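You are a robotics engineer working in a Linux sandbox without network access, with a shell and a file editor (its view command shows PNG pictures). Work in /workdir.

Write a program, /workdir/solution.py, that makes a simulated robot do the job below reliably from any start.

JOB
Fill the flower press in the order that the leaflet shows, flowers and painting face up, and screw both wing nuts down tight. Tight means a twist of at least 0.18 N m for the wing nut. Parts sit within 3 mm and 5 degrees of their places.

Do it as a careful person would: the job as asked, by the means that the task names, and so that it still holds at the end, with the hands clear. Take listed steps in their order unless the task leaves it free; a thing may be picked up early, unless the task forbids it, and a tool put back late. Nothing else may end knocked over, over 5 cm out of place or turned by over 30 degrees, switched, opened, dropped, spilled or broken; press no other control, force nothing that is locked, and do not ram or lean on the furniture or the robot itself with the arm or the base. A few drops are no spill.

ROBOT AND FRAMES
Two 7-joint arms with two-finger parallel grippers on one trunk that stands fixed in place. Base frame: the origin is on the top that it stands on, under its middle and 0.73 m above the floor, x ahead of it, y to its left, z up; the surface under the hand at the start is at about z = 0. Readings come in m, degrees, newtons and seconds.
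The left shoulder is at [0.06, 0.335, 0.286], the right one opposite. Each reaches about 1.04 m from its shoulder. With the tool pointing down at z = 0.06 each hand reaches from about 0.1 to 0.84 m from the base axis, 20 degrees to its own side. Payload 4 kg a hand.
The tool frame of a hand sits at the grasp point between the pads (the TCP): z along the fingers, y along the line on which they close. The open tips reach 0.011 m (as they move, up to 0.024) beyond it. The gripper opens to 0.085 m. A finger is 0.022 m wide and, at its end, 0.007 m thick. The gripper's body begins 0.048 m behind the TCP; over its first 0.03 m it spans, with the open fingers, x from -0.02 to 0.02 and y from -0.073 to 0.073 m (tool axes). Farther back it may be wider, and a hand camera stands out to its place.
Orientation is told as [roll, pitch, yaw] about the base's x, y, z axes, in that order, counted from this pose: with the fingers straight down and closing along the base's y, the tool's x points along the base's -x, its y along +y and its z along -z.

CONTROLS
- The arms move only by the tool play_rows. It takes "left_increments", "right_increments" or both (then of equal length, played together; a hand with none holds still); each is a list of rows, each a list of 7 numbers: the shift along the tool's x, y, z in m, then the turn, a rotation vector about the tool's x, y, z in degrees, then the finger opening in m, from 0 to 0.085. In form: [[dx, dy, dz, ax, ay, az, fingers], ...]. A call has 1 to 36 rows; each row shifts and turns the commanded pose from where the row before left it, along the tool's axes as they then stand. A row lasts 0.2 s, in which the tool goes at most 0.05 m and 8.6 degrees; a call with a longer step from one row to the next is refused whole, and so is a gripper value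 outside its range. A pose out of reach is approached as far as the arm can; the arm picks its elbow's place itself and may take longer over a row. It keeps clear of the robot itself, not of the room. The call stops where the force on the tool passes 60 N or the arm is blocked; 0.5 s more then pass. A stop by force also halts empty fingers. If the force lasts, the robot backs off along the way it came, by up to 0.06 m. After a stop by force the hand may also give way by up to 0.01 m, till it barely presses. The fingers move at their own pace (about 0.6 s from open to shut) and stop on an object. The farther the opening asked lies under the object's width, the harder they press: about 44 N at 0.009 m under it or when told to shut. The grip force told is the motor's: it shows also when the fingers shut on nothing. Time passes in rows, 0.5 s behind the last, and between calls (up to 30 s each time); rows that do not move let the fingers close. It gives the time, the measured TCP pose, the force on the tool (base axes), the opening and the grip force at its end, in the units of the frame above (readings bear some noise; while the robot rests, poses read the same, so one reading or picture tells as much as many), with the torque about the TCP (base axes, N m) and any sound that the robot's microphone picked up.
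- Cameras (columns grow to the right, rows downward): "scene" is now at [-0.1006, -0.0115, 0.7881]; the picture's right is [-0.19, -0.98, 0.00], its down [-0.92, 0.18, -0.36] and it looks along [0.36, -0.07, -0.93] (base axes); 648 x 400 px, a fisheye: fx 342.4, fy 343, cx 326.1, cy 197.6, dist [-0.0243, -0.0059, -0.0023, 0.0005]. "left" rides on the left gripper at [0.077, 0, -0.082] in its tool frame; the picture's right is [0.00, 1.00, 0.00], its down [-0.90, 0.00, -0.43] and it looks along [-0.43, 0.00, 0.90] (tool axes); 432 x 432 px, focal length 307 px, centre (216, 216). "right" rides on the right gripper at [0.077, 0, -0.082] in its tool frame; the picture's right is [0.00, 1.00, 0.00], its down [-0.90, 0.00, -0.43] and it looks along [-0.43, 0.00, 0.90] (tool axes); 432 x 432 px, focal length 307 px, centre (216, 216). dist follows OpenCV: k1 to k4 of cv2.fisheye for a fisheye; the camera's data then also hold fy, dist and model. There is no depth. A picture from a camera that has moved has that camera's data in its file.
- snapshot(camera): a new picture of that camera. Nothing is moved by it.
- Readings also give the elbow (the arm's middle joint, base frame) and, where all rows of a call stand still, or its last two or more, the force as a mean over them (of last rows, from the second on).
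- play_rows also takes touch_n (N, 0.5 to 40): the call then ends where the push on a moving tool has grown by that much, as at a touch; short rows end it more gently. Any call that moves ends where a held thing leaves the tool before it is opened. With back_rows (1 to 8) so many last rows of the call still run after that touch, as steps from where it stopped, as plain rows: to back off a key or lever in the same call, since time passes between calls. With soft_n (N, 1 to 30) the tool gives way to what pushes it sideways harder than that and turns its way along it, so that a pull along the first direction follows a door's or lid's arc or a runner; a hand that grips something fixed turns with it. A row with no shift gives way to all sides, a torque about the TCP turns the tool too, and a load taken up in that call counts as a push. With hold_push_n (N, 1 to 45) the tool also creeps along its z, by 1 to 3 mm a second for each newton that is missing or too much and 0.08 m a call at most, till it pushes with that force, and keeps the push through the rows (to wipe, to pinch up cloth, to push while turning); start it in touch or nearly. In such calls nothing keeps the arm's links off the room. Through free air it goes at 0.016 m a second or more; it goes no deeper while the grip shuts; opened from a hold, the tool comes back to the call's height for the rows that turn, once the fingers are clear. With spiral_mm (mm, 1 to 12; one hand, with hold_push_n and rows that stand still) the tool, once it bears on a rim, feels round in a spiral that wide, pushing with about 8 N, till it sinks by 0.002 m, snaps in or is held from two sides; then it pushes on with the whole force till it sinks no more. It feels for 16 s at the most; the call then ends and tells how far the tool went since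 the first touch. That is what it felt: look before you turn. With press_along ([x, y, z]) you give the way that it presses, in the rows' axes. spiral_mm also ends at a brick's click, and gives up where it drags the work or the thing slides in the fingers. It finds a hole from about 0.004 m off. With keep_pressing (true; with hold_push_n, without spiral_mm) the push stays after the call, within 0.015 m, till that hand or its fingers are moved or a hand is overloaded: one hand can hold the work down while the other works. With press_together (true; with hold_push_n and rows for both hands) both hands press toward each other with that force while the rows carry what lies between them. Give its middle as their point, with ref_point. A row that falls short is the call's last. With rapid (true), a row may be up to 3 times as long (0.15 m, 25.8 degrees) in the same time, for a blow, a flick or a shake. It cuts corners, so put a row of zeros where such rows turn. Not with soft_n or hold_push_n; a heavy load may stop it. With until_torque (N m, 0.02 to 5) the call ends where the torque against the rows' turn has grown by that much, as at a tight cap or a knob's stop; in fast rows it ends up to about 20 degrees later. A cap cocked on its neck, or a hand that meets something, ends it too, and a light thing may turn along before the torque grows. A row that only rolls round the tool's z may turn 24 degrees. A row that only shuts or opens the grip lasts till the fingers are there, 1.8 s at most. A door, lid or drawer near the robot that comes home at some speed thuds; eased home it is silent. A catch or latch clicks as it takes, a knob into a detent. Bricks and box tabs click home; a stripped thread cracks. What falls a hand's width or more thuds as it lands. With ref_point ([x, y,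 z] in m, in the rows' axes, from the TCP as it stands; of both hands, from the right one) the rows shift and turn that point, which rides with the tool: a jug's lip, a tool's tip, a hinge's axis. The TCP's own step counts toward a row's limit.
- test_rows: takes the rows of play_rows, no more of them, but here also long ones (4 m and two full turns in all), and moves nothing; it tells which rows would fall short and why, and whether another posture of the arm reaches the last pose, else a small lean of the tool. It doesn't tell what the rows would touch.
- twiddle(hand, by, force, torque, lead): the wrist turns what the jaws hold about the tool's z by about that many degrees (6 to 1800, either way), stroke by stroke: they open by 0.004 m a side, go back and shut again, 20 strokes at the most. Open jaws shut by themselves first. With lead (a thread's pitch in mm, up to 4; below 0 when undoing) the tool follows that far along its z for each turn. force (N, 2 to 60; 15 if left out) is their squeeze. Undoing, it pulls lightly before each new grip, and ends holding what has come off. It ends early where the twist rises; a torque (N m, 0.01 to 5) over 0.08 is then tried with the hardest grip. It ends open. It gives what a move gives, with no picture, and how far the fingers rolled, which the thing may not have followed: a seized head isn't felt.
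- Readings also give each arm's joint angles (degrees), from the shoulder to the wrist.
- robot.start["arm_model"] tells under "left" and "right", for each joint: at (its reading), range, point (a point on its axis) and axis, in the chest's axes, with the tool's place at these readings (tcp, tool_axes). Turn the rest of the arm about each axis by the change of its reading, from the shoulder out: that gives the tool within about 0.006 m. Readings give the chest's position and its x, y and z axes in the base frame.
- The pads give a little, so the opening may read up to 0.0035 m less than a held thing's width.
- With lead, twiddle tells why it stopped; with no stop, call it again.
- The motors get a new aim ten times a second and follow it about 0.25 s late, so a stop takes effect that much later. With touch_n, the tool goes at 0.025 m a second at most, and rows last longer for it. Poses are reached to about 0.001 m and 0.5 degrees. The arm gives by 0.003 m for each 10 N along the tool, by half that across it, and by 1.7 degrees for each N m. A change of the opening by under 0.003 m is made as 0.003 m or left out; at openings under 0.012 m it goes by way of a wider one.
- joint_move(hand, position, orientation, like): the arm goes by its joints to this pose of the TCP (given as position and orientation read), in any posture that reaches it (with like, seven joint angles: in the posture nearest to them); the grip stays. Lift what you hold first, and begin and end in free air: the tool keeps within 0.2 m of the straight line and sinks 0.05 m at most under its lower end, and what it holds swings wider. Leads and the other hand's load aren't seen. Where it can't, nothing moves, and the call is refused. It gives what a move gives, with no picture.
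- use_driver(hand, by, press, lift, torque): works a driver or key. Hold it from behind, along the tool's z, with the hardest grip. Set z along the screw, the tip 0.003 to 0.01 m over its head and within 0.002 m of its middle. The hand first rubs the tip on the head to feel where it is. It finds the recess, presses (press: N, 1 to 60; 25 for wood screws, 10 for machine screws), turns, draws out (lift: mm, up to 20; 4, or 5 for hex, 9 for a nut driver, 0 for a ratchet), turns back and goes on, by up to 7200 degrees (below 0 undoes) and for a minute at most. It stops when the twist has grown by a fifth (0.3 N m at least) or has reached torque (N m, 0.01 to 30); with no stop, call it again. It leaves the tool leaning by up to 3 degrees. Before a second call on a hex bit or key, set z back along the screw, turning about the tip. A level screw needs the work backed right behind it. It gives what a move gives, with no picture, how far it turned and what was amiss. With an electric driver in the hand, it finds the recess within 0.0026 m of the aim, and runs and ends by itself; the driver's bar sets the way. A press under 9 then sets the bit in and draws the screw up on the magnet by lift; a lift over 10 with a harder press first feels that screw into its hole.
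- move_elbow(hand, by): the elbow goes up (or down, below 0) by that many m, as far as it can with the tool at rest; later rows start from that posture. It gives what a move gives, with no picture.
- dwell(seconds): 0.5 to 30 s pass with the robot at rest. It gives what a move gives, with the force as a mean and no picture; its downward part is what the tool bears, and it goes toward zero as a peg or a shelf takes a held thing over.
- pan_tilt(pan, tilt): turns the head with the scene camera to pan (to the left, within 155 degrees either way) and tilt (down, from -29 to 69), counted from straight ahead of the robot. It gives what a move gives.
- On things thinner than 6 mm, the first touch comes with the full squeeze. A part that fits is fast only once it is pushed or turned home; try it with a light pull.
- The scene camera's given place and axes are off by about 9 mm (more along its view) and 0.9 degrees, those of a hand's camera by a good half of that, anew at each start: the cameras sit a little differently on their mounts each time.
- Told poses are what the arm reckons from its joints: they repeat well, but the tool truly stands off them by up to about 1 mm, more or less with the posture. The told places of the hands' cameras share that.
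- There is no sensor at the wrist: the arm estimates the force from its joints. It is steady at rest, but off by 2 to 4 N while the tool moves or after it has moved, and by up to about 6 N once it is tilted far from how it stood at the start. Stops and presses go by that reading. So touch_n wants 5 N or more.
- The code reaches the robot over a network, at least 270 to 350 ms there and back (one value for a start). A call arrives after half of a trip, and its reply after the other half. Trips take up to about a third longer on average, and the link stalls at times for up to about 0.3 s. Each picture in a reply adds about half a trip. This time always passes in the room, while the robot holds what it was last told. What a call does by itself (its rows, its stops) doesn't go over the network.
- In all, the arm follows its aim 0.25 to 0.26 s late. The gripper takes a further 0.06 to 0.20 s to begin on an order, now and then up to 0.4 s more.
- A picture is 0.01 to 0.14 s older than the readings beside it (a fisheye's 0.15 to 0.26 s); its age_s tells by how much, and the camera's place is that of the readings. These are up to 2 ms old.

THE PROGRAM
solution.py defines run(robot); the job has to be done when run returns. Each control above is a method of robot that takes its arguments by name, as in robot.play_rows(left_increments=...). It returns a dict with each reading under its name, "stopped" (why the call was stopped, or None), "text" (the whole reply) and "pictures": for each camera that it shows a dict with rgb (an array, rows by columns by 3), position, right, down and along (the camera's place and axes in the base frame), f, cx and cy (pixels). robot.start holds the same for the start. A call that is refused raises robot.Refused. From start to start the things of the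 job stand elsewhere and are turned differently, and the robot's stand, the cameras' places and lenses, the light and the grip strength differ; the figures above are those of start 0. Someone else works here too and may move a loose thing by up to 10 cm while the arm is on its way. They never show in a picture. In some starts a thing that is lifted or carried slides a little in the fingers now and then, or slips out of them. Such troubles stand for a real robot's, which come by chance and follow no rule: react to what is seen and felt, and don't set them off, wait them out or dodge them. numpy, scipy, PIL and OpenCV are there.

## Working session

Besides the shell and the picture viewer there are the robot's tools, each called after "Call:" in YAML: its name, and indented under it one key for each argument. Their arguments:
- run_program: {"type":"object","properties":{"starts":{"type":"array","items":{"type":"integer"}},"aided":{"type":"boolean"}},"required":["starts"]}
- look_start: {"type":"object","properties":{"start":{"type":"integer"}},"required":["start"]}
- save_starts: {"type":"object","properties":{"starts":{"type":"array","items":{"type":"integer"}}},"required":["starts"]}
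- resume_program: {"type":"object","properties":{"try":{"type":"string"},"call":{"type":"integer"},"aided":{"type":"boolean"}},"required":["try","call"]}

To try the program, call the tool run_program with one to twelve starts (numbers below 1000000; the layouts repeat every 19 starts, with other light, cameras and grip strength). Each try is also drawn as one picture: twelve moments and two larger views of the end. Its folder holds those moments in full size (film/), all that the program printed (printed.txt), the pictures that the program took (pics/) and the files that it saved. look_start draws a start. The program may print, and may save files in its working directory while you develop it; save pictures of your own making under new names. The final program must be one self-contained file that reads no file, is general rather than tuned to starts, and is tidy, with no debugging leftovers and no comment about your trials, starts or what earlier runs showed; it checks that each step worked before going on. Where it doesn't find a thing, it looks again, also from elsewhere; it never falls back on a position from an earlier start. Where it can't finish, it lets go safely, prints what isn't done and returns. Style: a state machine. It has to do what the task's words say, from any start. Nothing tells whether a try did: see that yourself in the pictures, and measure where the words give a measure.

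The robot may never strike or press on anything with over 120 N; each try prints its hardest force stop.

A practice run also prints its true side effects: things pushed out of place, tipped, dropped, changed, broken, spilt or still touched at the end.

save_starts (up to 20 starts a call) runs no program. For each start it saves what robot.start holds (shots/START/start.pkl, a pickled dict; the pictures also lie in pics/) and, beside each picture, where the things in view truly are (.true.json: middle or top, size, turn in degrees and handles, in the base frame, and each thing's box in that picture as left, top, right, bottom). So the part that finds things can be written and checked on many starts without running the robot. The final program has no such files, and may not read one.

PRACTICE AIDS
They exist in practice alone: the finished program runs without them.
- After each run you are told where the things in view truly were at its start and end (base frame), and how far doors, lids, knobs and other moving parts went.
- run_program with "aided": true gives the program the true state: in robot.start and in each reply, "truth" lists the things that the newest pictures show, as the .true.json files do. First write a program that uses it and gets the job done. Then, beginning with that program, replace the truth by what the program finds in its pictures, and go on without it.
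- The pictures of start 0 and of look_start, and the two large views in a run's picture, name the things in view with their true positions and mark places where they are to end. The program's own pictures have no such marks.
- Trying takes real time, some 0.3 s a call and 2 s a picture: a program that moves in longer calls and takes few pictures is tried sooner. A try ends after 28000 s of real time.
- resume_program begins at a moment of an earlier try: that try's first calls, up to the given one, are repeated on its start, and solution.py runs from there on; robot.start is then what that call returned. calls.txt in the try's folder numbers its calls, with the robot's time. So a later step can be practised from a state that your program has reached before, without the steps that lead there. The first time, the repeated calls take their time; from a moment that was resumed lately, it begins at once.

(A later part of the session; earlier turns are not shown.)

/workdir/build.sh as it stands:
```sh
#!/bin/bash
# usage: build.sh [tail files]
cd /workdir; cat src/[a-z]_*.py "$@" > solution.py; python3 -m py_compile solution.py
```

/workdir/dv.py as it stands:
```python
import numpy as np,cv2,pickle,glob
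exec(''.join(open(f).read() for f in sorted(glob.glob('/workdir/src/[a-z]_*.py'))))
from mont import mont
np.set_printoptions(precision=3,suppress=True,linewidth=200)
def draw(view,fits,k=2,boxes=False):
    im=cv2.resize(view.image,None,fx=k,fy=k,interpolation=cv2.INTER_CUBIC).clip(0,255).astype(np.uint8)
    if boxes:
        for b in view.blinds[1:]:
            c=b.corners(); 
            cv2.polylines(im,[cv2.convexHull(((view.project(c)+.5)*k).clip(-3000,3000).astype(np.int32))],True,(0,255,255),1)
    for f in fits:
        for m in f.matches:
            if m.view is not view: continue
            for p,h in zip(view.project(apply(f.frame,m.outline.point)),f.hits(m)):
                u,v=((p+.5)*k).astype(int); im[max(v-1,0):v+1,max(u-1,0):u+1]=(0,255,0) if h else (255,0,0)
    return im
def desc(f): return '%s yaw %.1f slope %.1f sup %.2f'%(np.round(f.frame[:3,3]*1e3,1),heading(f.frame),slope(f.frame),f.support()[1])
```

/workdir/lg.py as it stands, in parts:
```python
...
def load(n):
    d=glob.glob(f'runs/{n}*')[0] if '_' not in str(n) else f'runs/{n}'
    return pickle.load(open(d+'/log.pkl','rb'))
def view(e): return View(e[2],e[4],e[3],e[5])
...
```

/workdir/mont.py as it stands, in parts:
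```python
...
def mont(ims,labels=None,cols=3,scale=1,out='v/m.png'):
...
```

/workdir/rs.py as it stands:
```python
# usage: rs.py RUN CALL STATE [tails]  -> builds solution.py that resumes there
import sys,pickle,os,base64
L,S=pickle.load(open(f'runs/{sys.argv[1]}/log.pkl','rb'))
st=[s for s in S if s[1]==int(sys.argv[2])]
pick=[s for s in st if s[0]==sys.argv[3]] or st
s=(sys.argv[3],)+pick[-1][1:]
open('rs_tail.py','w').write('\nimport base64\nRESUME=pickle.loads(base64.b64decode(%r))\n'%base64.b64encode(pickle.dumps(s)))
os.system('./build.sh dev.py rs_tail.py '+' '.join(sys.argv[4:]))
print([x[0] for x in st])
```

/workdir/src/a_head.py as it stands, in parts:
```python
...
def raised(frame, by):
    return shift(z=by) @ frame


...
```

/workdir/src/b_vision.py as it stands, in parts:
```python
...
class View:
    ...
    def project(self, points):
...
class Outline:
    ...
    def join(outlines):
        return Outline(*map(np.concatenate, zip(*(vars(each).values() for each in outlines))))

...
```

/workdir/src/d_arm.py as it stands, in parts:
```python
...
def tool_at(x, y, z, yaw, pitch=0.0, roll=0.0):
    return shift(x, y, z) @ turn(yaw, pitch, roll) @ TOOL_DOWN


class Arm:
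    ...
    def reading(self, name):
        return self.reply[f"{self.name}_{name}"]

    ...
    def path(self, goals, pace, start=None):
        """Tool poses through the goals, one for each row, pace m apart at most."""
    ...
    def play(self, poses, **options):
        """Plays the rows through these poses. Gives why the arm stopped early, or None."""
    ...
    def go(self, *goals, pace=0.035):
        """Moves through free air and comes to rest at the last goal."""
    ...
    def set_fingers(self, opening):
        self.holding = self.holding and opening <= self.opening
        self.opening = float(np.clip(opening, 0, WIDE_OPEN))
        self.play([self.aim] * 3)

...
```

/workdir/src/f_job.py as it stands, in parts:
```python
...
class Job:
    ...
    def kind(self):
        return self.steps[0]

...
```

View /workdir/runs/033_start10/film.png

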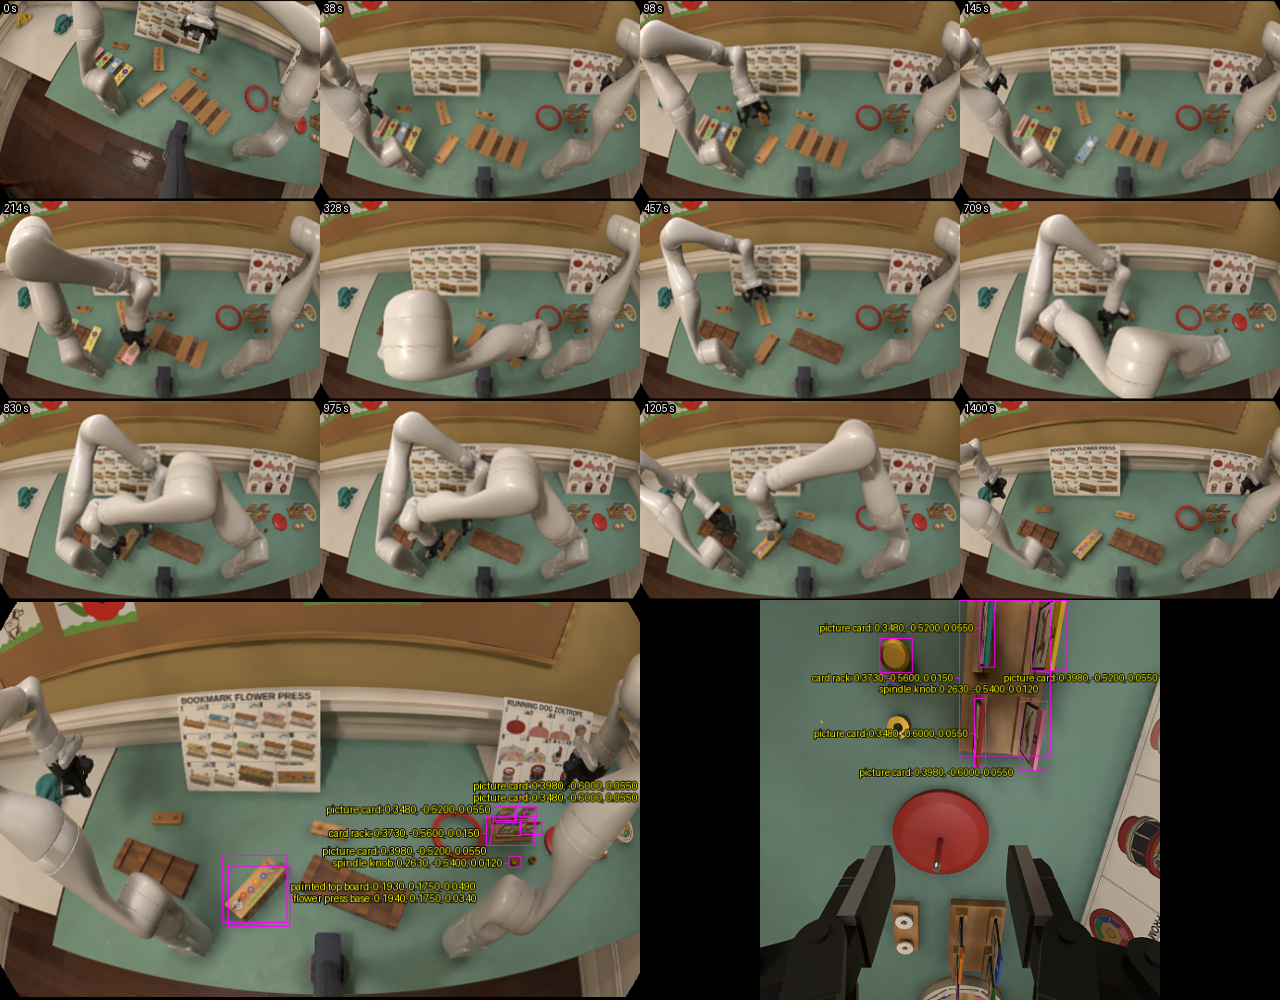

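```bash
cd /workdir && python - <<'P'
import re
t=open('runs/033_start10/replies.txt').read()
for c in re.split(r'\n(?=#\d)',t):
    n=int(c.split()[0][1:])
    if 386<=n<=470 or 520<n<533:
        h=c.split('\n')[0]
        m=re.search(r'right_joint angles: (.*)',c); e=re.search(r'right_elbow: (.*)',c)
        if m and 'right' in h: print(h[:70],m.group(1),e.group(1))
P
```

```text
#386 plan_turning play_rows {'right_increments': 25} [104.6, 47.2, 43.3, 84.2, -34.9, 62.3, -38.2] [-0.0121, -0.027, 0.568]
#387 plan_turning play_rows {'right_increments': 14} [106.7, 48.7, 47.4, 84.3, -38.1, 63.7, -133.5] [-0.0249, -0.0221, 0.56]
#389 inspect_nut play_rows {'right_increments': 27} [81.2, 42.2, 0.7, 82.7, -0.6, 55.2, 18.3] [0.1089, -0.051, 0.5971]
#397 pinch_wings play_rows {'right_increments': 15} [96.1, 44.6, 26.5, 84.6, -22.2, 55.9, -61.5] [0.034, -0.034, 0.5831]
#398 pinch_wings play_rows {'right_increments': 2} [96.1, 44.6, 26.5, 84.6, -22.2, 55.9, -61.5] [0.034, -0.034, 0.5839]
#399 run_down play_rows {'right_increments': 4, 'hold_push_n': 10} [96.0, 44.5, 26.4, 84.6, -22.2, 55.8, -61.5] [0.0349, -0.0341, 0.5839]
#400 run_down play_rows {'right_increments': 5, 'hold_push_n': 10} [101.3, 46.6, 36.3, 84.7, -30.2, 58.4, -97.2] [0.0061, -0.027, 0.5719]
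#401 run_down play_rows {'right_increments': 5, 'hold_push_n': 10} [105.7, 49.1, 45.5, 85.0, -38.0, 61.7, -133.3] [-0.0199, -0.0189, 0.5579]
#402 end_stroke play_rows {'right_increments': 4, 'hold_push_n': 2} [105.7, 49.2, 45.5, 85.0, -38.0, 61.7, -133.4] [-0.0199, -0.0189, 0.5579]
#403 end_stroke play_rows {'right_increments': 2} [105.6, 49.5, 45.4, 84.7, -37.8, 62.1, -133.6] [-0.0197, -0.017, 0.556]
#404 end_stroke play_rows {'right_increments': 3} [105.9, 48.5, 45.9, 84.1, -37.0, 63.5, -134.2] [-0.0198, -0.0221, 0.561]
#406 inspect_nut play_rows {'right_increments': 27} [81.1, 42.1, -0.1, 83.0, 0.7, 54.9, 17.2] [0.1089, -0.0519, 0.5981]
#408 pinch_wings play_rows {'right_increments': 4} [80.7, 43.2, -0.4, 83.2, 0.3, 53.7, 17.1] [0.112, -0.0469, 0.5929]
#409 pinch_wings play_rows {'right_increments': 2} [80.7, 43.2, -0.4, 83.2, 0.3, 53.7, 17.2] [0.112, -0.0469, 0.5929]
#410 run_down play_rows {'right_increments': 4, 'hold_push_n': 10} [80.7, 43.2, -0.4, 83.1, 0.4, 53.8, 17.1] [0.112, -0.047, 0.5921]
#411 run_down play_rows {'right_increments': 7, 'hold_push_n': 10} [93.1, 44.0, 21.6, 84.2, -18.4, 55.1, -57.8] [0.0501, -0.036, 0.5869]
#412 run_down play_rows {'right_increments': 7, 'hold_push_n': 10} [104.5, 48.5, 42.9, 84.7, -35.7, 60.9, -134.8] [-0.0128, -0.02, 0.562]
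#413 end_stroke play_rows {'right_increments': 4, 'hold_push_n': 2} [104.5, 48.5, 42.8, 84.8, -35.7, 60.8, -134.8] [-0.0131, -0.0212, 0.562]
#414 end_stroke play_rows {'right_increments': 2} [104.4, 48.5, 42.8, 84.8, -35.8, 60.7, -134.8] [-0.013, -0.0202, 0.561]
#415 end_stroke play_rows {'right_increments': 3} [104.8, 47.6, 43.2, 84.4, -35.0, 61.9, -135.4] [-0.0131, -0.0251, 0.567]
#417 inspect_nut play_rows {'right_increments': 27} [83.4, 42.3, 4.6, 82.6, -3.9, 55.4, 20.5] [0.0979, -0.0491, 0.5971]
#419 pinch_wings play_rows {'right_increments': 4} [83.3, 43.1, 4.3, 83.3, -3.8, 53.8, 20.8] [0.099, -0.0438, 0.593]
#420 pinch_wings play_rows {'right_increments': 2} [83.4, 43.2, 4.4, 83.3, -3.8, 53.9, 20.7] [0.0991, -0.044, 0.5918]
#421 run_down play_rows {'right_increments': 4, 'hold_push_n': 10} [83.3, 43.2, 4.3, 83.2, -3.7, 53.9, 20.7] [0.0991, -0.044, 0.5918]
#422 run_down play_rows {'right_increments': 7, 'hold_push_n': 10} [95.7, 44.6, 26.0, 84.5, -22.1, 55.7, -54.9] [0.0361, -0.033, 0.583]
#423 run_down play_rows {'right_increments': 7, 'hold_push_n': 10} [105.8, 49.5, 45.9, 84.7, -38.6, 62.1, -132.7] [-0.0209, -0.0172, 0.555]
#424 end_stroke play_rows {'right_increments': 4, 'hold_push_n': 2} [105.8, 49.5, 45.9, 84.7, -38.6, 62.1, -132.8] [-0.0212, -0.017, 0.556]
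#425 end_stroke play_rows {'right_increments': 2} [105.7, 49.8, 45.9, 84.4, -38.4, 62.5, -132.9] [-0.0209, -0.0159, 0.5542]
#426 end_stroke play_rows {'right_increments': 3} [106.4, 48.9, 46.6, 84.0, -37.4, 63.6, -133.9] [-0.0231, -0.0209, 0.5591]
#428 inspect_nut play_rows {'right_increments': 27} [82.6, 42.3, 2.9, 82.6, -2.3, 55.2, 19.3] [0.1021, -0.05, 0.597]
#430 pinch_wings play_rows {'right_increments': 4} [82.4, 43.3, 2.6, 83.2, -2.2, 53.7, 19.6] [0.103, -0.045, 0.592]
#431 pinch_wings play_rows {'right_increments': 2} [82.4, 43.2, 2.6, 83.2, -2.1, 53.7, 19.6] [0.103, -0.045, 0.592]
#432 run_down play_rows {'right_increments': 4, 'hold_push_n': 10} [82.4, 43.3, 2.5, 83.2, -2.1, 53.7, 19.6] [0.103, -0.045, 0.592]
#433 run_down play_rows {'right_increments': 7, 'hold_push_n': 10} [95.0, 44.6, 24.5, 84.2, -20.7, 55.5, -56.1] [0.0401, -0.0331, 0.584]
#434 run_down play_rows {'right_increments': 7, 'hold_push_n': 10} [105.6, 49.4, 45.3, 84.7, -37.9, 61.7, -133.6] [-0.02, -0.018, 0.556]
#435 end_stroke play_rows {'right_increments': 4, 'hold_push_n': 2} [105.6, 49.4, 45.2, 84.7, -37.9, 61.7, -133.7] [-0.02, -0.018, 0.556]
#436 end_stroke play_rows {'right_increments': 2} [105.6, 49.4, 45.1, 85.0, -38.0, 61.3, -133.5] [-0.02, -0.0168, 0.556]
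#437 end_stroke play_rows {'right_increments': 3} [105.7, 48.9, 45.6, 83.9, -37.0, 63.3, -134.3] [-0.02, -0.02, 0.559]
#438 end_stroke play_rows {'right_increments': 3} [106.0, 48.4, 45.7, 84.1, -37.0, 63.1, -134.4] [-0.02, -0.0231, 0.5619]
#440 inspect_nut play_rows {'right_increments': 27} [82.0, 42.3, 1.7, 82.9, -1.1, 54.7, 18.3] [0.105, -0.0501, 0.5969]
#442 pinch_wings play_rows {'right_increments': 4} [82.8, 43.3, 3.5, 83.4, -3.3, 53.4, 20.1] [0.101, -0.044, 0.5922]
#443 pinch_wings play_rows {'right_increments': 2} [82.8, 43.2, 3.5, 83.4, -3.3, 53.5, 20.1] [0.101, -0.044, 0.5922]
#444 run_down play_rows {'right_increments': 4, 'hold_push_n': 10} [82.8, 43.3, 3.5, 83.3, -3.3, 53.5, 20.1] [0.101, -0.044, 0.5922]
#445 run_down play_rows {'right_increments': 7, 'hold_push_n': 10} [95.4, 44.9, 25.5, 83.9, -21.5, 56.1, -55.8] [0.038, -0.032, 0.5819]
#446 run_down play_rows {'right_increments': 7, 'hold_push_n': 10} [105.9, 49.7, 45.9, 84.6, -38.4, 62.0, -133.0] [-0.022, -0.0169, 0.5549]
#447 end_stroke play_rows {'right_increments': 4, 'hold_push_n': 2} [106.0, 49.7, 45.9, 84.6, -38.3, 61.9, -133.0] [-0.022, -0.0169, 0.5549]
#448 end_stroke play_rows {'right_increments': 2} [106.0, 49.6, 45.9, 84.7, -38.3, 61.9, -133.0] [-0.022, -0.0169, 0.5549]
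#449 end_stroke play_rows {'right_increments': 3} [106.2, 49.2, 46.4, 83.7, -37.5, 63.7, -134.2] [-0.0219, -0.0191, 0.557]
#450 end_stroke play_rows {'right_increments': 3} [106.2, 48.8, 46.3, 84.0, -37.5, 63.3, -133.7] [-0.0221, -0.021, 0.5601]
#452 inspect_nut play_rows {'right_increments': 27} [83.3, 42.5, 4.3, 82.5, -3.8, 55.3, 20.6] [0.0989, -0.0481, 0.5961]
#454 pinch_wings play_rows {'right_increments': 4} [83.2, 43.4, 4.1, 83.1, -3.7, 53.8, 21.0] [0.1, -0.043, 0.591]
#455 pinch_wings play_rows {'right_increments': 2} [83.1, 43.4, 4.1, 83.1, -3.6, 53.8, 21.0] [0.1, -0.043, 0.591]
#456 run_down play_rows {'right_increments': 4, 'hold_push_n': 10} [83.1, 43.4, 4.0, 83.0, -3.6, 53.9, 20.9] [0.1, -0.043, 0.591]
#457 run_down play_rows {'right_increments': 7, 'hold_push_n': 10} [95.7, 44.8, 25.9, 84.3, -22.1, 55.7, -55.2] [0.0361, -0.0319, 0.5819]
#458 run_down play_rows {'right_increments': 7, 'hold_push_n': 10} [105.6, 49.5, 45.2, 84.6, -37.9, 61.6, -133.5] [-0.0199, -0.0169, 0.5559]
#459 end_stroke play_rows {'right_increments': 4, 'hold_push_n': 2} [105.6, 49.5, 45.2, 84.6, -37.9, 61.6, -133.5] [-0.0199, -0.0169, 0.5559]
#460 end_stroke play_rows {'right_increments': 2} [105.6, 49.5, 45.2, 84.5, -37.9, 61.7, -133.6] [-0.0199, -0.0169, 0.5559]
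#461 end_stroke play_rows {'right_increments': 3} [105.7, 49.0, 45.6, 83.8, -37.0, 63.2, -134.3] [-0.02, -0.0191, 0.558]
#462 end_stroke play_rows {'right_increments': 3} [105.9, 48.6, 45.7, 84.1, -37.1, 62.9, -134.3] [-0.0199, -0.0221, 0.5608]
#464 inspect_nut play_rows {'right_increments': 27} [85.3, 42.7, 7.7, 82.4, -6.4, 55.5, 22.5] [0.0889, -0.046, 0.595]
#466 pinch_wings play_rows {'right_increments': 4} [85.1, 43.5, 7.5, 83.2, -6.4, 54.0, 22.5] [0.0899, -0.0409, 0.5911]
#467 pinch_wings play_rows {'right_increments': 2} [85.1, 43.5, 7.4, 83.2, -6.4, 54.0, 22.6] [0.0899, -0.0409, 0.5911]
#468 run_down play_rows {'right_increments': 4, 'hold_push_n': 10} [85.1, 43.5, 7.4, 83.1, -6.4, 54.0, 22.5] [0.0899, -0.0409, 0.5911]
#469 run_down play_rows {'right_increments': 7, 'hold_push_n': 10} [97.2, 45.5, 28.8, 84.1, -24.4, 56.6, -53.2] [0.0279, -0.0299, 0.579]
#470 run_down play_rows {'right_increments': 7, 'hold_push_n': 10} [105.7, 49.8, 45.8, 84.4, -38.7, 62.2, -132.7] [-0.0209, -0.016, 0.5539]
#522 pinch_wings play_rows {'right_increments': 4} [85.5, 43.8, 7.9, 83.1, -6.9, 53.6, 23.2] [0.088, -0.04, 0.589]
#523 pinch_wings play_rows {'right_increments': 2} [85.5, 43.8, 7.9, 83.0, -6.9, 53.7, 23.2] [0.088, -0.04, 0.589]
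#524 tighten play_rows {'right_increments': 4, 'hold_push_n': 10} [85.5, 43.8, 7.9, 83.0, -6.8, 53.7, 23.1] [0.088, -0.04, 0.589]
#525 tighten play_rows {'right_increments': 3, 'hold_push_n': 10} [86.8, 43.9, 10.2, 83.0, -8.9, 53.9, 15.0] [0.0819, -0.0381, 0.5879]
#526 tighten play_rows {'right_increments': 4, 'hold_push_n': 10} [90.8, 44.3, 17.3, 83.4, -15.1, 54.4, -10.2] [0.0618, -0.0351, 0.5859]
#527 tighten play_rows {'right_increments': 4, 'hold_push_n': 10} [94.9, 45.0, 24.5, 83.9, -21.1, 55.3, -35.8] [0.0401, -0.031, 0.5811]
#528 tighten play_rows {'right_increments': 4, 'hold_push_n': 10} [98.9, 46.5, 31.7, 83.6, -26.8, 57.4, -61.8] [0.019, -0.0252, 0.5729]
#529 tighten play_rows {'right_increments': 4, 'hold_push_n': 10} [102.6, 47.9, 38.5, 84.3, -32.5, 58.8, -87.5] [-0.002, -0.0211, 0.565]
#530 tighten play_rows {'right_increments': 4, 'hold_push_n': 10} [105.3, 49.9, 44.8, 84.1, -38.0, 61.6, -113.7] [-0.0191, -0.015, 0.554]
#531 tighten play_rows {'right_increments': 4, 'hold_push_n': 10} [105.3, 49.8, 44.7, 84.2, -37.9, 61.6, -113.7] [-0.0182, -0.0151, 0.5541]
```

```bash
cd /workdir && python - <<'P'
import re
t=open('runs/033_start10/replies.txt').read()
for c in re.split(r'\n(?=#\d)',t):
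    n=int(c.split()[0][1:])
    if 523<=n<=531 or 555<n<612:
        h=c.split('\n')[0]
        g=lambda k:(re.search(r'right_%s: (.*)'%k,c) or [0,''])[1]
        if 'right' in h: print(h[:28],h[-20:],g('position'),g('orientation'),g('force'),g('moment'),g('grip_width'),g('finger_force'),re.findall('sound.*|heard.*',c))
P
grep -h "tighten" runs/03[0-3]*/notes.txt runs/02[7-9]*/notes.txt | grep -e "-6:" | cut -c1-220 | tail -20
```

```text
#523 pinch_wings play_rows { ight_increments': 2} [0.1438, 0.207, 0.0928] [0.0, 0.0, -81.1] [2.0, -1.7, -1.8] [0.24, 0.16, -0.06] 0.0028 25.2 []
#524 tighten play_rows {'rig , 'hold_push_n': 10} [0.1438, 0.2071, 0.0928] [0.0, 0.0, -81.1] [1.2, -6.4, 10.4] [0.09, 0.15, -0.06] 0.0028 25.6 []
#525 tighten play_rows {'rig , 'hold_push_n': 10} [0.1438, 0.2072, 0.0928] [-0.1, 0.0, -90.9] [-2.0, -4.5, 10.3] [-0.12, -0.36, -0.02] 0.0028 25.5 []
#526 tighten play_rows {'rig , 'hold_push_n': 10} [0.1437, 0.2073, 0.0927] [-0.3, 0.0, -120.9] [0.0, -3.8, 10.6] [-0.06, -0.04, -0.03] 0.0028 25.1 []
#527 tighten play_rows {'rig , 'hold_push_n': 10} [0.1435, 0.2074, 0.0925] [-0.4, 0.1, -151.1] [-1.6, -3.7, 10.1] [0.1, -0.3, -0.01] 0.0028 25.2 []
#528 tighten play_rows {'rig , 'hold_push_n': 10} [0.1432, 0.2081, 0.0924] [-0.1, 0.1, 178.9] [-1.8, -3.0, 9.8] [0.19, -0.41, 0.03] 0.0028 24.6 []
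#529 tighten play_rows {'rig , 'hold_push_n': 10} [0.1432, 0.2081, 0.0923] [-0.5, 0.0, 149.0] [-0.5, -2.8, 8.2] [0.05, -0.18, -0.01] 0.0028 25.2 []
#530 tighten play_rows {'rig , 'hold_push_n': 10} [0.1435, 0.2083, 0.0921] [-0.1, -0.3, 118.8] [-0.4, -1.9, 10.3] [-0.03, -0.01, 0.09] 0.0028 25.0 []
#531 tighten play_rows {'rig , 'hold_push_n': 10} [0.1434, 0.2078, 0.0921] [0.0, -0.3, 118.8] [-0.8, -1.2, -1.6] [0.02, -0.16, -0.05] 0.0028 25.4 []
#556 tighten play_rows {'rig , 'hold_push_n': 10} [0.144, 0.2088, 0.0924] [0.1, -0.4, 98.6] [0.8, -5.9, 11.2] [-0.09, 0.2, -0.03] 0.0028 25.4 []
#557 tighten play_rows {'rig , 'hold_push_n': 10} [0.1441, 0.209, 0.0923] [0.2, -0.4, 88.8] [-0.2, -3.0, 10.4] [-0.1, -0.17, -0.03] 0.0028 25.3 []
#558 tighten play_rows {'rig , 'hold_push_n': 10} [0.1442, 0.2091, 0.0923] [0.2, -0.3, 68.9] [-0.4, -3.1, 9.8] [0.0, -0.2, -0.12] 0.0028 25.9 []
#559 end_stroke play_rows {' 4, 'hold_push_n': 2} [0.1441, 0.2092, 0.0923] [0.1, -0.3, 68.9] [0.3, 0.1, 0.9] [0.06, -0.22, -0.11] 0.0028 25.4 []
#560 end_stroke play_rows {' ight_increments': 2} [0.1438, 0.2088, 0.0897] [0.1, -0.3, 68.9] [1.3, -0.3, -1.3] [-0.01, 0.03, -0.02] 0.034 0.0 []
#561 end_stroke play_rows {' ight_increments': 3} [0.1427, 0.2079, 0.1035] [-0.1, 0.2, 68.9] [0.5, -1.8, -1.9] [0.15, -0.11, -0.09] 0.034 0.1 []
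#563 inspect_nut play_rows { ght_increments': 27} [0.1437, 0.2076, 0.1028] [0.1, 0.0, -111.5] [0.0, -2.0, -2.6] [0.3, -0.1, -0.07] 0.034 0.1 []
#565 pinch_wings play_rows { ight_increments': 4} [0.144, 0.2096, 0.0928] [0.1, 0.1, -111.1] [0.4, -1.2, -0.6] [0.08, -0.12, -0.01] 0.034 0.0 []
#566 pinch_wings play_rows { ight_increments': 2} [0.144, 0.2097, 0.0929] [0.1, 0.1, -111.1] [0.4, -1.2, -0.7] [0.1, -0.13, -0.01] 0.0028 25.2 []
#567 tighten play_rows {'rig , 'hold_push_n': 10} [0.144, 0.2098, 0.0929] [0.0, 0.0, -111.1] [-0.4, -5.5, 11.7] [-0.07, -0.1, -0.03] 0.0028 25.0 []
#568 tighten play_rows {'rig , 'hold_push_n': 10} [0.1442, 0.2098, 0.0929] [-0.2, 0.0, -120.9] [0.4, -5.6, 11.2] [-0.16, 0.09, 0.01] 0.0028 25.5 []
#569 tighten play_rows {'rig , 'hold_push_n': 10} [0.1445, 0.2098, 0.0929] [-0.2, 0.0, -151.0] [0.2, -4.9, 10.5] [0.0, -0.14, -0.05] 0.0028 24.8 []
#570 tighten play_rows {'rig , 'hold_push_n': 10} [0.1444, 0.2095, 0.0928] [-0.2, 0.1, 178.9] [0.8, -5.9, 10.6] [0.15, -0.1, 0.15] 0.0032 24.9 []
#571 tighten play_rows {'rig , 'hold_push_n': 10} [0.1433, 0.21, 0.0927] [-0.2, -0.1, 149.2] [-1.8, -4.0, 9.1] [-0.08, -0.32, 0.01] 0.0032 25.4 []
#572 tighten play_rows {'rig , 'hold_push_n': 10} [0.1432, 0.2103, 0.0924] [0.2, -0.5, 119.1] [-1.4, -2.9, 10.2] [-0.09, -0.22, 0.05] 0.0032 24.9 []
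#573 tighten play_rows {'rig , 'hold_push_n': 10} [0.1429, 0.2107, 0.092] [0.1, -0.1, 89.2] [-1.3, -3.3, 12.1] [0.05, 0.04, -0.06] 0.0032 24.9 []
#574 tighten play_rows {'rig , 'hold_push_n': 10} [0.1428, 0.2099, 0.0922] [0.2, -0.2, 84.2] [-0.2, -3.0, -0.6] [0.06, -0.13, -0.21] 0.0032 25.2 []
#577 recover play_rows {'rig ight_increments': 2} [0.1427, 0.2102, 0.0921] [0.2, -0.2, 84.2] [0.0, -1.6, -1.4] [0.15, -0.12, -0.12] 0.0148 0.1 []
#578 recover play_rows {'rig ight_increments': 4} [0.143, 0.21, 0.1496] [0.2, -0.3, 84.2] [-0.1, -1.3, -1.9] [0.09, -0.12, -0.02] 0.0148 0.0 []
#579 plan_turning test_rows  ght_increments': 33}       []
#580 plan_turning test_rows  ght_increments': 30}       []
#581 plan_turning test_rows  ght_increments': 32}       []
#582 plan_turning test_rows  ght_increments': 27}       []
#583 plan_turning test_rows  ght_increments': 24}       []
#584 plan_turning test_rows  ght_increments': 29}       []
#585 plan_turning test_rows  ght_increments': 24}       []
#586 plan_turning test_rows  ght_increments': 25}       []
#587 plan_turning play_rows  ght_increments': 14} [0.1431, 0.2091, 0.1052] [-0.1, 0.0, 166.2] [0.4, 0.4, -2.0] [-0.12, -0.1, -0.03] 0.034 0.1 []
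#588 plan_turning play_rows  ght_increments': 14} [0.143, 0.2093, 0.1028] [0.0, -0.2, 68.8] [0.2, -0.4, -1.6] [0.03, -0.04, -0.04] 0.034 0.1 []
#590 inspect_nut play_rows { ght_increments': 27} [0.1438, 0.209, 0.1035] [0.2, -0.1, -111.2] [-0.6, -1.3, -3.0] [0.15, -0.17, -0.05] 0.034 0.0 []
#596 steady_press test_rows  ght_increments': 27}       []
#597 pinch_wings play_rows { ight_increments': 4} [0.1428, 0.2106, 0.0922] [-0.4, 0.1, -111.3] [0.8, -0.4, -0.5] [0.04, -0.09, -0.02] 0.034 0.0 []
#598 pinch_wings play_rows { ight_increments': 2} [0.1426, 0.2107, 0.0923] [-0.5, 0.2, -111.3] [-0.9, -1.4, -1.0] [0.14, -0.18, -0.12] 0.0028 25.5 []
#599 tighten play_rows {'rig , 'hold_push_n': 10} [0.1426, 0.2108, 0.0922] [-0.5, 0.2, -111.3] [-1.4, -5.3, 10.6] [-0.08, -0.16, -0.13] 0.0028 25.3 []
#600 tighten play_rows {'rig , 'hold_push_n': 10} [0.143, 0.2119, 0.0914] [-0.6, 0.5, -121.1] [-0.8, -3.0, 8.5] [0.33, -0.07, 0.07] 0.0032 25.0 []
#601 tighten play_rows {'rig , 'hold_push_n': 10} [0.1429, 0.2122, 0.0913] [-0.7, 0.2, -151.1] [0.6, -3.3, 10.2] [0.27, -0.1, 0.05] 0.0032 25.2 []
#602 tighten play_rows {'rig , 'hold_push_n': 10} [0.1428, 0.2124, 0.0911] [-0.6, -0.1, 178.9] [-1.8, -3.0, 10.8] [0.17, -0.25, 0.11] 0.0032 25.1 []
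#603 tighten play_rows {'rig , 'hold_push_n': 10} [0.1429, 0.2128, 0.0908] [-0.1, -0.4, 148.6] [-2.2, -1.8, 9.4] [0.0, -0.24, 0.05] 0.0032 25.5 []
#604 tighten play_rows {'rig , 'hold_push_n': 10} [0.1429, 0.2132, 0.0899] [-0.3, -0.3, 120.4] [1.2, -0.9, 8.8] [0.12, 0.03, 0.96] 0.0136 29.5 []
#605 tighten play_rows {'rig , 'hold_push_n': 10} [0.1432, 0.2133, 0.089] [-0.3, -0.3, 125.8] [-1.7, -0.9, 8.2] [0.17, -0.51, 0.69] 0.0112 29.7 []
#606 end_stroke play_rows {' 4, 'hold_push_n': 2} [0.1433, 0.2133, 0.089] [-0.3, -0.3, 125.9] [-1.0, 1.8, 0.9] [0.25, -0.49, 0.7] 0.0112 29.9 []
#607 end_stroke play_rows {' ight_increments': 2} [0.1431, 0.213, 0.089] [-0.3, -0.4, 125.8] [0.2, -0.4, -1.6] [-0.03, -0.08, -0.06] 0.034 0.0 []
#608 end_stroke play_rows {' ight_increments': 3} [0.1415, 0.2078, 0.0995] [0.2, 0.2, 124.6] [-0.5, -0.2, -1.4] [0.01, -0.05, -0.06] 0.034 0.0 []
#609 end_stroke play_rows {' ight_increments': 3} [0.1426, 0.2103, 0.1027] [-0.1, -0.1, 125.9] [2.0, -0.2, -2.7] [-0.18, 0.13, -0.11] 0.034 0.1 []
#611 inspect_nut play_rows { ght_increments': 18} [0.1429, 0.2108, 0.1026] [-0.3, -0.4, -111.4] [0.3, 0.1, -1.6] [-0.14, -0.09, -0.02] 0.034 0.1 []
984 c556 tighten [142:142] idle 0.02 0:.00 10:.07 30:.04 30:.09 30:.12 30:.35 10:.42 10:.39 -6:-.10 w0.0052
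1075 c605 tighten [148:148] idle -0.02 0:-.13 10:.07 30:.05 30:.11 30:.05 30:.96 -6:.69 w0.0112
```

```bash
cd /workdir && cat lg.py; grep -n "take\|line_up\|thread\|set_nut" runs/033_start10/notes.txt | tail -14 | cut -c1-200; cat runs/033_start10/printed.txt | tail -5 | cut -c1-200
```

```text
from dv import *
KINDS={k.name:k for k in (*SHEETS,TOP,BASE,BLOCK,WASHER,NUT)}
def load(n):
    d=glob.glob(f'runs/{n}*')[0] if '_' not in str(n) else f'runs/{n}'
    return pickle.load(open(d+'/log.pkl','rb'))
def view(e): return View(e[2],e[4],e[3],e[5])
def sup(f): return ' '.join('%s%d/%.2f'%(l,*f.support(l)) for l in sorted({str(x) for m in f.matches for x in m.outline.label}))
if __name__=='__main__':
    import sys
    L,S=load(sys.argv[1]); idx=eval('np.r_['+sys.argv[2]+']')
    mont([L[i][2]['rgb'] for i in idx],['%d %s'%(i,L[i][0]) for i in idx],int(sys.argv[3]) if len(sys.argv)>3 else 4,float(sys.argv[4]) if len(sys.argv)>4 else 1)
81:483 c286 line_up [87:92] hold [ 6.5 -0.2 13.6] y-180.0 s15.9 end-17/1.00 hole-24/1.00 side+35/0.94 side-36/1.00
82:485 c288 thread [92:93] hold [ 6.5 -0.4 13.5] y-179.8 s15.9 end-17/1.00 hole-24/1.00 side+35/0.97 side-36/0.92
88:514 c304 take [96:97] w 0.0228 f 16.7 hold [-0.2  6.6 18.4] y-90.1 s16.0
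90:527 c313 line_up [99:101] hold [ 0.2  6.8 18.4] y-90.0 s16.3 bore24/0.96 rim28/0.93
91:529 c315 thread [101:102] hold [ 0.2  6.8 18.3] y-90.0 s16.3 bore24/1.00 rim26/0.96
97:555 c331 take [105:106] w 0.0228 f 17.9 hold [ 7.   0.  18.3] y180.0 s15.9
99:564 c338 line_up [108:109] hold [ 6.8 -0.5 18.4] y180.0 s15.4 bore24/0.46 rim28/0.71
100:566 c340 thread [109:110] hold [ 6.8 -0.3 18.4] y180.0 s15.4 bore24/0.79 rim26/0.69
106:594 c356 take [113:114] w 0.0136 f 30.2 hold [-3.8 -0.4 18.1] y-0.0 s8.0
108:603 c363 line_up [116:117] hold [-3.4  0.1 18.1] y-0.0 s7.5 bore19/0.63 rim17/0.88
109:606 c365 set_nut [117:118] gap 6.5 hold [-3.2  0.1 18.1] y-0.0 s7.5 bore18/0.94 rim17/0.76
186:1116 c626 take [152:153] w 0.0136 f 30.2 hold [ 3.4  0.1 18. ] y-180.0 s8.1
188:1125 c633 line_up [155:156] hold [ 1.5 -0.8 19.2] y-179.8 s3.7 bore19/0.74 rim19/0.84
189:1127 c635 set_nut [156:157] gap 6.5 hold [ 1.1 -0.7 19.2] y-179.8 s3.6 bore19/0.95 rim17/0.82
steady_press: the press isn't where it was
steady_press: the press isn't where it was
steady_press: the press isn't where it was
steady_press: the press isn't where it was
Not done: wing nut
```

```bash
cd /workdir && python - <<'P'
from lg import *
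L,S=load('033_start10')
ims=[]
for i in (103,104,105,110,111,112,113,150,151,152):
    v=view(L[i]); 
    part=L[i][6]['part']
    if L[i][0]=='find_part': part=L[i+1][6]['part']
    c=v.project(part[:3,3][None])[0].astype(int)
    im=np.pad(L[i][2]['rgb'],((70,70),(70,70),(0,0)))[c[1]+10:c[1]+130,c[0]+10:c[0]+130]
    ims.append(cv2.resize(im,None,fx=2.5,fy=2.5,interpolation=cv2.INTER_CUBIC))
mont(ims,['%d %s'%(i,L[i][0]) for i in (103,104,105,110,111,112,113,150,151,152)],5,1)
P
```

```text
(no output)
```

View /workdir/v/m.png

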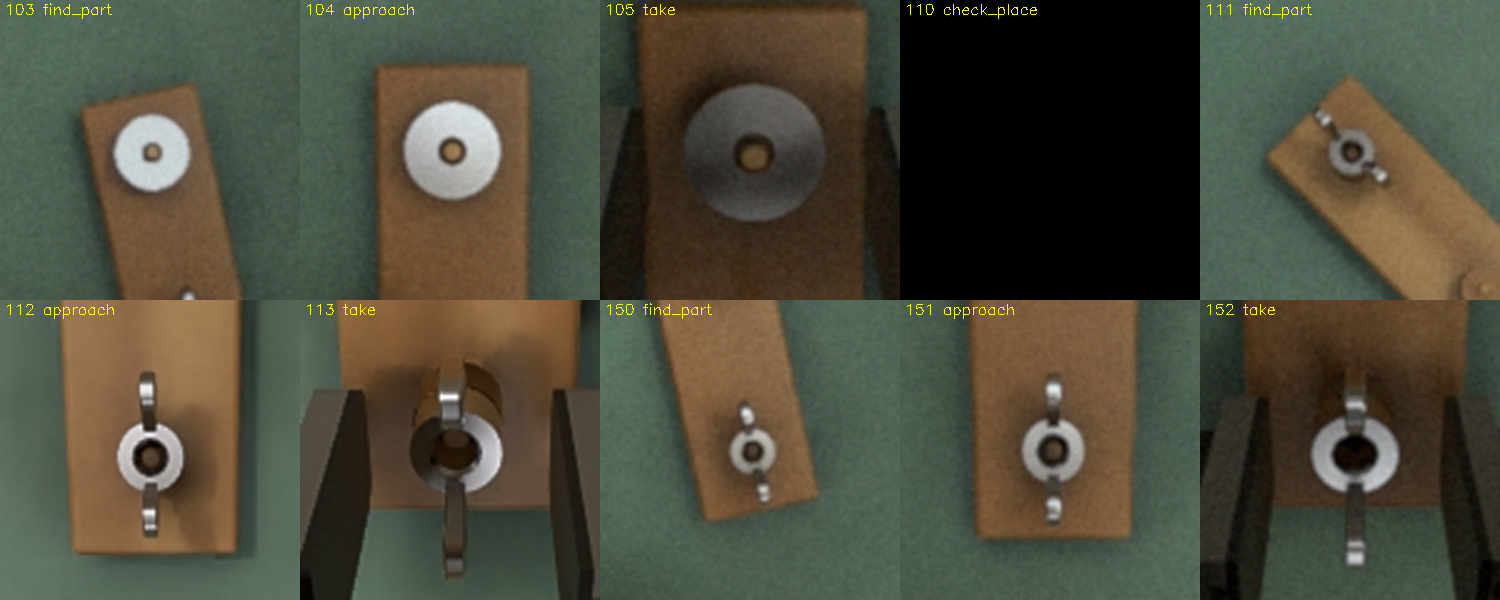

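```bash
cd /workdir && cat ed.py && cat > x9.py <<'P'

def before(j):
    a=j.grip.arm; R=j.robot
    def washer():
        T=R.snapshot(camera=a.name)['truth']; T=T['things'] if isinstance(T,dict) else T
        return [t['centre'] for t in T if 'washer' in t['name'] and not .015<t['centre'][2]<.026 and t['centre'][2]<.045]
    yaw=150; c=washer()[0]
    def rd(): return 'z%.1f F%.0f w%.1f f%.0f'%(a.reading('position')[2]*1e3,a.reading('force')[2],a.reading('grip_width')*1e3,a.reading('finger_force'))
    a.opening=.03; a.go(raised(a.aim,.03),tool_at(c[0],c[1],.125,yaw))
    for dz,steps in ((0,(.0255,.022)),(-.002,(.0255,.022)),(0,(.025,.0215)),(-.002,(.0245,.021)),(0,(.0225,)),(-.002,(.022,)),(-.004,(.026,.0225,.019))):
        for _ in range(4):
            T0=tool_at(c[0],c[1],.024,yaw)
            a.opening=.03; a.go(raised(T0,.07)); w=washer()
            if w and np.hypot(w[0][0]-c[0],w[0][1]-c[1])<.001: break
            if not w: a.go(raised(T0,.2)); w=washer()
            print('moved',w); c=w[0]
        a.go(raised(T0,.015)); T=raised(T0,dz)
        a.play(a.path([T],.005)+[T]*3); o='%.0f| '%(dz*1e3)+rd()+str(washer())
        for to in steps: a.set_fingers(to); o+=' |%.1f: '%(to*1e3)+rd()
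        a.play(a.path([raised(T0,.03)],.005)+[raised(T0,.03)]*3); o+=' | '+rd(); w=washer(); print(o,w)
        a.play(a.path([raised(T0,.001)],.005)+[raised(T0,.001)]*3); a.set_fingers(.034); c=(washer() or [c])[0]; a.go(raised(T0,.015))
    raise SystemExit
P
python rs.py 033_start6 372 find_part x9.py
```

```text
A,B,CA,C,CL,D,P,J=['/workdir/src/'+n+'.py' for n in 'a_head b_vision c_calib c_find c_leaflet d_arm e_plan f_job'.split()]
def sub(f,a,b,n=1):
    s=open(f).read(); assert s.count(a)>=1,(f,a); open(f,'w').write(s.replace(a,b,n))
def between(f,a,b,new):
    s=open(f).read(); i=s.index(a); j=s.index(b,i) if b else len(s); open(f,'w').write(s[:i]+new+s[j:])
['take']
```

Call:
resume_program:
  try: "033_start6"
  call: 372
  aided: true

```text
start 6: the program crashed; ended at 709 s after 33 calls; force stops 0; side effects: none; picture: runs/039_start6/film.png
truly, at the start (base frame, m): flower press base middle [0.228, -0.224, 0.034], turned -15.0 degrees; daisy blotter middle [0.19, 0.049, 0.018], turned 0.0 degrees; corrugated pad middle [0.303, -0.345, 0.018], turned 4.0 degrees; fern blotter middle [0.189, 0.209, 0.018], turned 0.0 degrees; corrugated pad middle [0.309, -0.425, 0.018], turned 4.0 degrees; pansy blotter middle [0.19, -0.031, 0.018], turned 0.0 degrees; corrugated pad middle [0.314, -0.505, 0.018], turned 4.0 degrees; poppy blotter middle [0.189, 0.129, 0.018], turned 0.0 degrees; corrugated pad middle [0.32, -0.584, 0.018], turned 4.0 degrees; painted top board middle [0.412, -0.105, 0.006], turned 139.0 degrees; steel washer middle [0.47, 0.009, 0.022], turned 89.0 degrees; steel washer middle [0.464, -0.303, 0.022], turned 95.0 degrees; wing nut middle [0.471, 0.069, 0.03], turned 89.0 degrees; wing nut middle [0.469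, -0.363, 0.03], turned 95.0 degrees; peg block middle [0.47, 0.039, 0.013], turned -91.0 degrees; peg block middle [0.466, -0.333, 0.013], turned -85.0 degrees
truly, at the end (base frame, m): flower press base middle [0.226, -0.224, 0.034], turned -16.0 degrees; painted top board middle [0.225, -0.223, 0.049], turned 163.0 degrees; steel washer middle [0.405, -0.313, 0.001], turned -132.0 degrees; steel washer middle [0.167, -0.206, 0.055], turned -42.0 degrees; wing nut middle [0.469, -0.363, 0.03], turned 95.0 degrees; peg block middle [0.466, -0.333, 0.013], turned -85.0 degrees; drying rest middle [0.312, -0.465, 0.008], turned -86.0 degrees; leaflet middle [0.627, -0.144, 0.133], turned -90.0 degrees; rim ring middle [0.363, -0.775, 0.007], turned -90.0 degrees; picture card middle [0.348, -0.92, 0.055], turned -90.0 degrees; picture card middle [0.398, -0.92, 0.055], turned -90.0 degrees; spindle knob middle [0.263, -0.94, 0.012], turned 90.0 degrees; card rack middle [0.373, -0.96, 0.015], turned -90.0 degrees; picture card middle [0.348, -1.0, 0.055], turned -90.0 degrees; picture card middle [0.398, -1.0, 0.055], turned -90.0 degrees
0| z24.9 F2 w30.4 f0[[0.407, -0.313, 0.001]] |25.5: z25.0 F2 w25.5 f0 |22.0: z24.9 F2 w22.3 f0 | z54.5 F0 w22.3 f0 [[0.407, -0.313, 0.001]]
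-2| z23.4 F2 w30.4 f0[[0.407, -0.313, 0.001]] |25.5: z23.7 F2 w26.9 f0 |22.0: z25.0 F5 w22.1 f0 | z51.9 F-0 w21.6 f0 [[0.407, -0.313, 0.001]]
Traceback (most recent call last):
  File "solution.py", line 1994, in run
    try: before(j); j.run(); after(j)
         ~~~~~~^^^
  File "solution.py", line 2012, in before
    a.opening=.03; a.go(raised(T0,.07)); w=washer()
                   ~~~~^^^^^^^^^^^^^^^^
  File "solution.py", line 1043, in go
    raise Trouble(f"the {self.name} arm doesn't reach its goal")
<run_path>.Trouble: the left arm doesn't reach its goal
```

```bash
cd /workdir && for d in runs/0[1-3]*; do [ -f $d/notes.txt ] || continue; n=$(grep -c "Slipped\|Lost" $d/notes.txt); [ $n -gt 0 ] && { echo "== $d"; grep -B4 -A1 "Slipped\|Lost" $d/notes.txt | grep -v "approach\|find_part" | cut -c1-140 | head -12; }; done 2>/dev/null | head -120
```

```text
== runs/027_start10
539 c296 plan [87:87] washer [386.4  22.5  23. ] y76.8 s0.0 left pitch 16 cost 0.7
552 c303 take [88:89] w 0.0228 f 17.1 [386.5  22.9  23.2] y76.8 s0.0 bore48/0.77 rim72/0.96
559 c308 carry_ring [89:91] [177.7 186.   15.8] y-27.7 s0.0 hold [ 7.1  0.  19.9] y-179.9 s16.3 | [177.6 186.   54. ] y-27.7 s0.1 end+34/0.9
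!!! line_up: Slipped('the part has slipped out of the fingers')
561 c309 line_up [91:91] miss 0.31
== runs/032_start6
472 c259 plan [73:73] top board [ 412.7 -104.4   11.5] y139.0 s0.0 left pitch 8 cost 0.9
486 c265 take [74:74] w 0.0559 f 18.8 hold [ 2.7  0.  13.1] y180.0 s8.0
!!! carry: Lost('the part has slipped out of the fingers')
490 c271 carry [74:74] [ 228.8 -223.8   16. ] y164.5 s0.0 hold [ 2.7  0.  13.1] y180.0 s8.0
== runs/033_start1
650 c390 plan [101:101] washer [451.2 397.8  23.1] y87.7 s0.0 left pitch 28 cost 1.5
661 c397 take [102:103] w 0.0229 f 17.2 hold [11.2  0.7 17.4] y-180.0 s28.2
!!! carry_ring: Lost('the part has slipped out of the fingers')
668 c401 carry_ring [103:104] [208.8 279.3  16.1] y21.3 s0.0 hold [11.3  0.2 17.4] y180.0 s28.1
== runs/033_start6
594 c328 plan [93:93] washer [469.8   9.3  23.1] y88.8 s0.0 left pitch 16 cost 0.9
607 c335 take [94:95] w 0.0228 f 18.5 hold [ 6.  -0.1 18.9] y-179.7 s16.1
!!! carry_ring: Lost('the part has slipped out of the fingers')
613 c339 carry_ring [95:96] [ 228.2 -224.    15.3] y164.3 s0.0 hold [ 5.8 -0.2 19. ] y-179.7 s15.7
```

```bash
cd /workdir && python - <<'P'
import re,glob,numpy as np
tot=0
for f in sorted(glob.glob('runs/0[1-3]*/notes.txt')):
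    prev=None;kind='';n=0;out=[]
    for l in open(f):
        w=l.split()
        if len(w)<4: continue
        if w[2]=='plan': kind=' '.join(w[4:6]); prev=None; n+=1
        m=re.search(r'hold \[([^\]]*)\] y(\S+) s(\S+)',l)
        if m and w[2] in('take','carry','carry_ring','line_up','thread','set_nut'):
            h=np.array(m.group(1).split(),float)
            if prev is not None and np.linalg.norm(h-prev[0])>1.6: out.append('%s %s t%s d%s s%s>%s'%(kind[:8],w[2],w[0],np.round(h-prev[0],1),prev[1],m.group(3)))
            prev=(h,m.group(3))
    if n>3: print(f[5:-10],n,' | '.join(out)[:400])
P
```

```text
012_start8 6 
013_start8 10 
027_start1 8 
027_start10 12 
027_start14 14 
027_start16 13 
027_start8 13 
032_start1 12 washer [ carry_ring t591 d[ 1.4  0.9 -0.1] s28.2>28.4 | wing nut carry_ring t660 d[1.2 1.6 0.8] s7.6>3.1 | wing nut carry_ring t666 d[0.8 2.1 0.2] s3.1>5.1 | wing nut carry_ring t707 d[2.4 0.8 0.9] s7.7>2.5
032_start10 13 corrugat carry t335 d[0.4 0.  3.7] s16.0>16.5
032_start6 17 fern blo carry t227 d[ 0.2 -0.1  4.2] s22.0>22.6 | corrugat carry t273 d[-1.5 -0.2  6.4] s16.0>17.9 | corrugat thread t278 d[1.6 0.3 0.3] s18.0>18.2
033_start1 19 
033_start10 13 corrugat line_up t176 d[0.4 0.3 6.2] s8.1>8.6 | corrugat carry t264 d[ 0.4  1.3 -1. ] s8.0>8.5 | corrugat line_up t271 d[-0.6 -1.4  1. ] s8.5>8.7 | wing nut carry_ring t1122 d[-1.9 -0.9  1.1] s8.1>3.8
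033_start6 18 corrugat carry t173 d[ 0.6 -0.   2.6] s16.0>16.1 | fern blo carry t220 d[1.8 0.1 4.8] s22.0>24.6 | corrugat carry t446 d[-0.2  0.5  6.8] s16.0>16.7 | top boar line_up t495 d[0.3 0.6 5.2] s8.6>9.5
```

```bash
cd /workdir && python - <<'P'
from lg import *
L,S=load('033_start10')
idx=[i for i,e in enumerate(L) if e[0] in('approach','find_part')][10:18]
print(idx)
mont([L[i][2]['rgb'] for i in idx],['%d %s'%(i,L[i][0]) for i in idx],4,.9)
P
```

```text
[58, 59, 65, 66, 74, 75, 83, 84]
```

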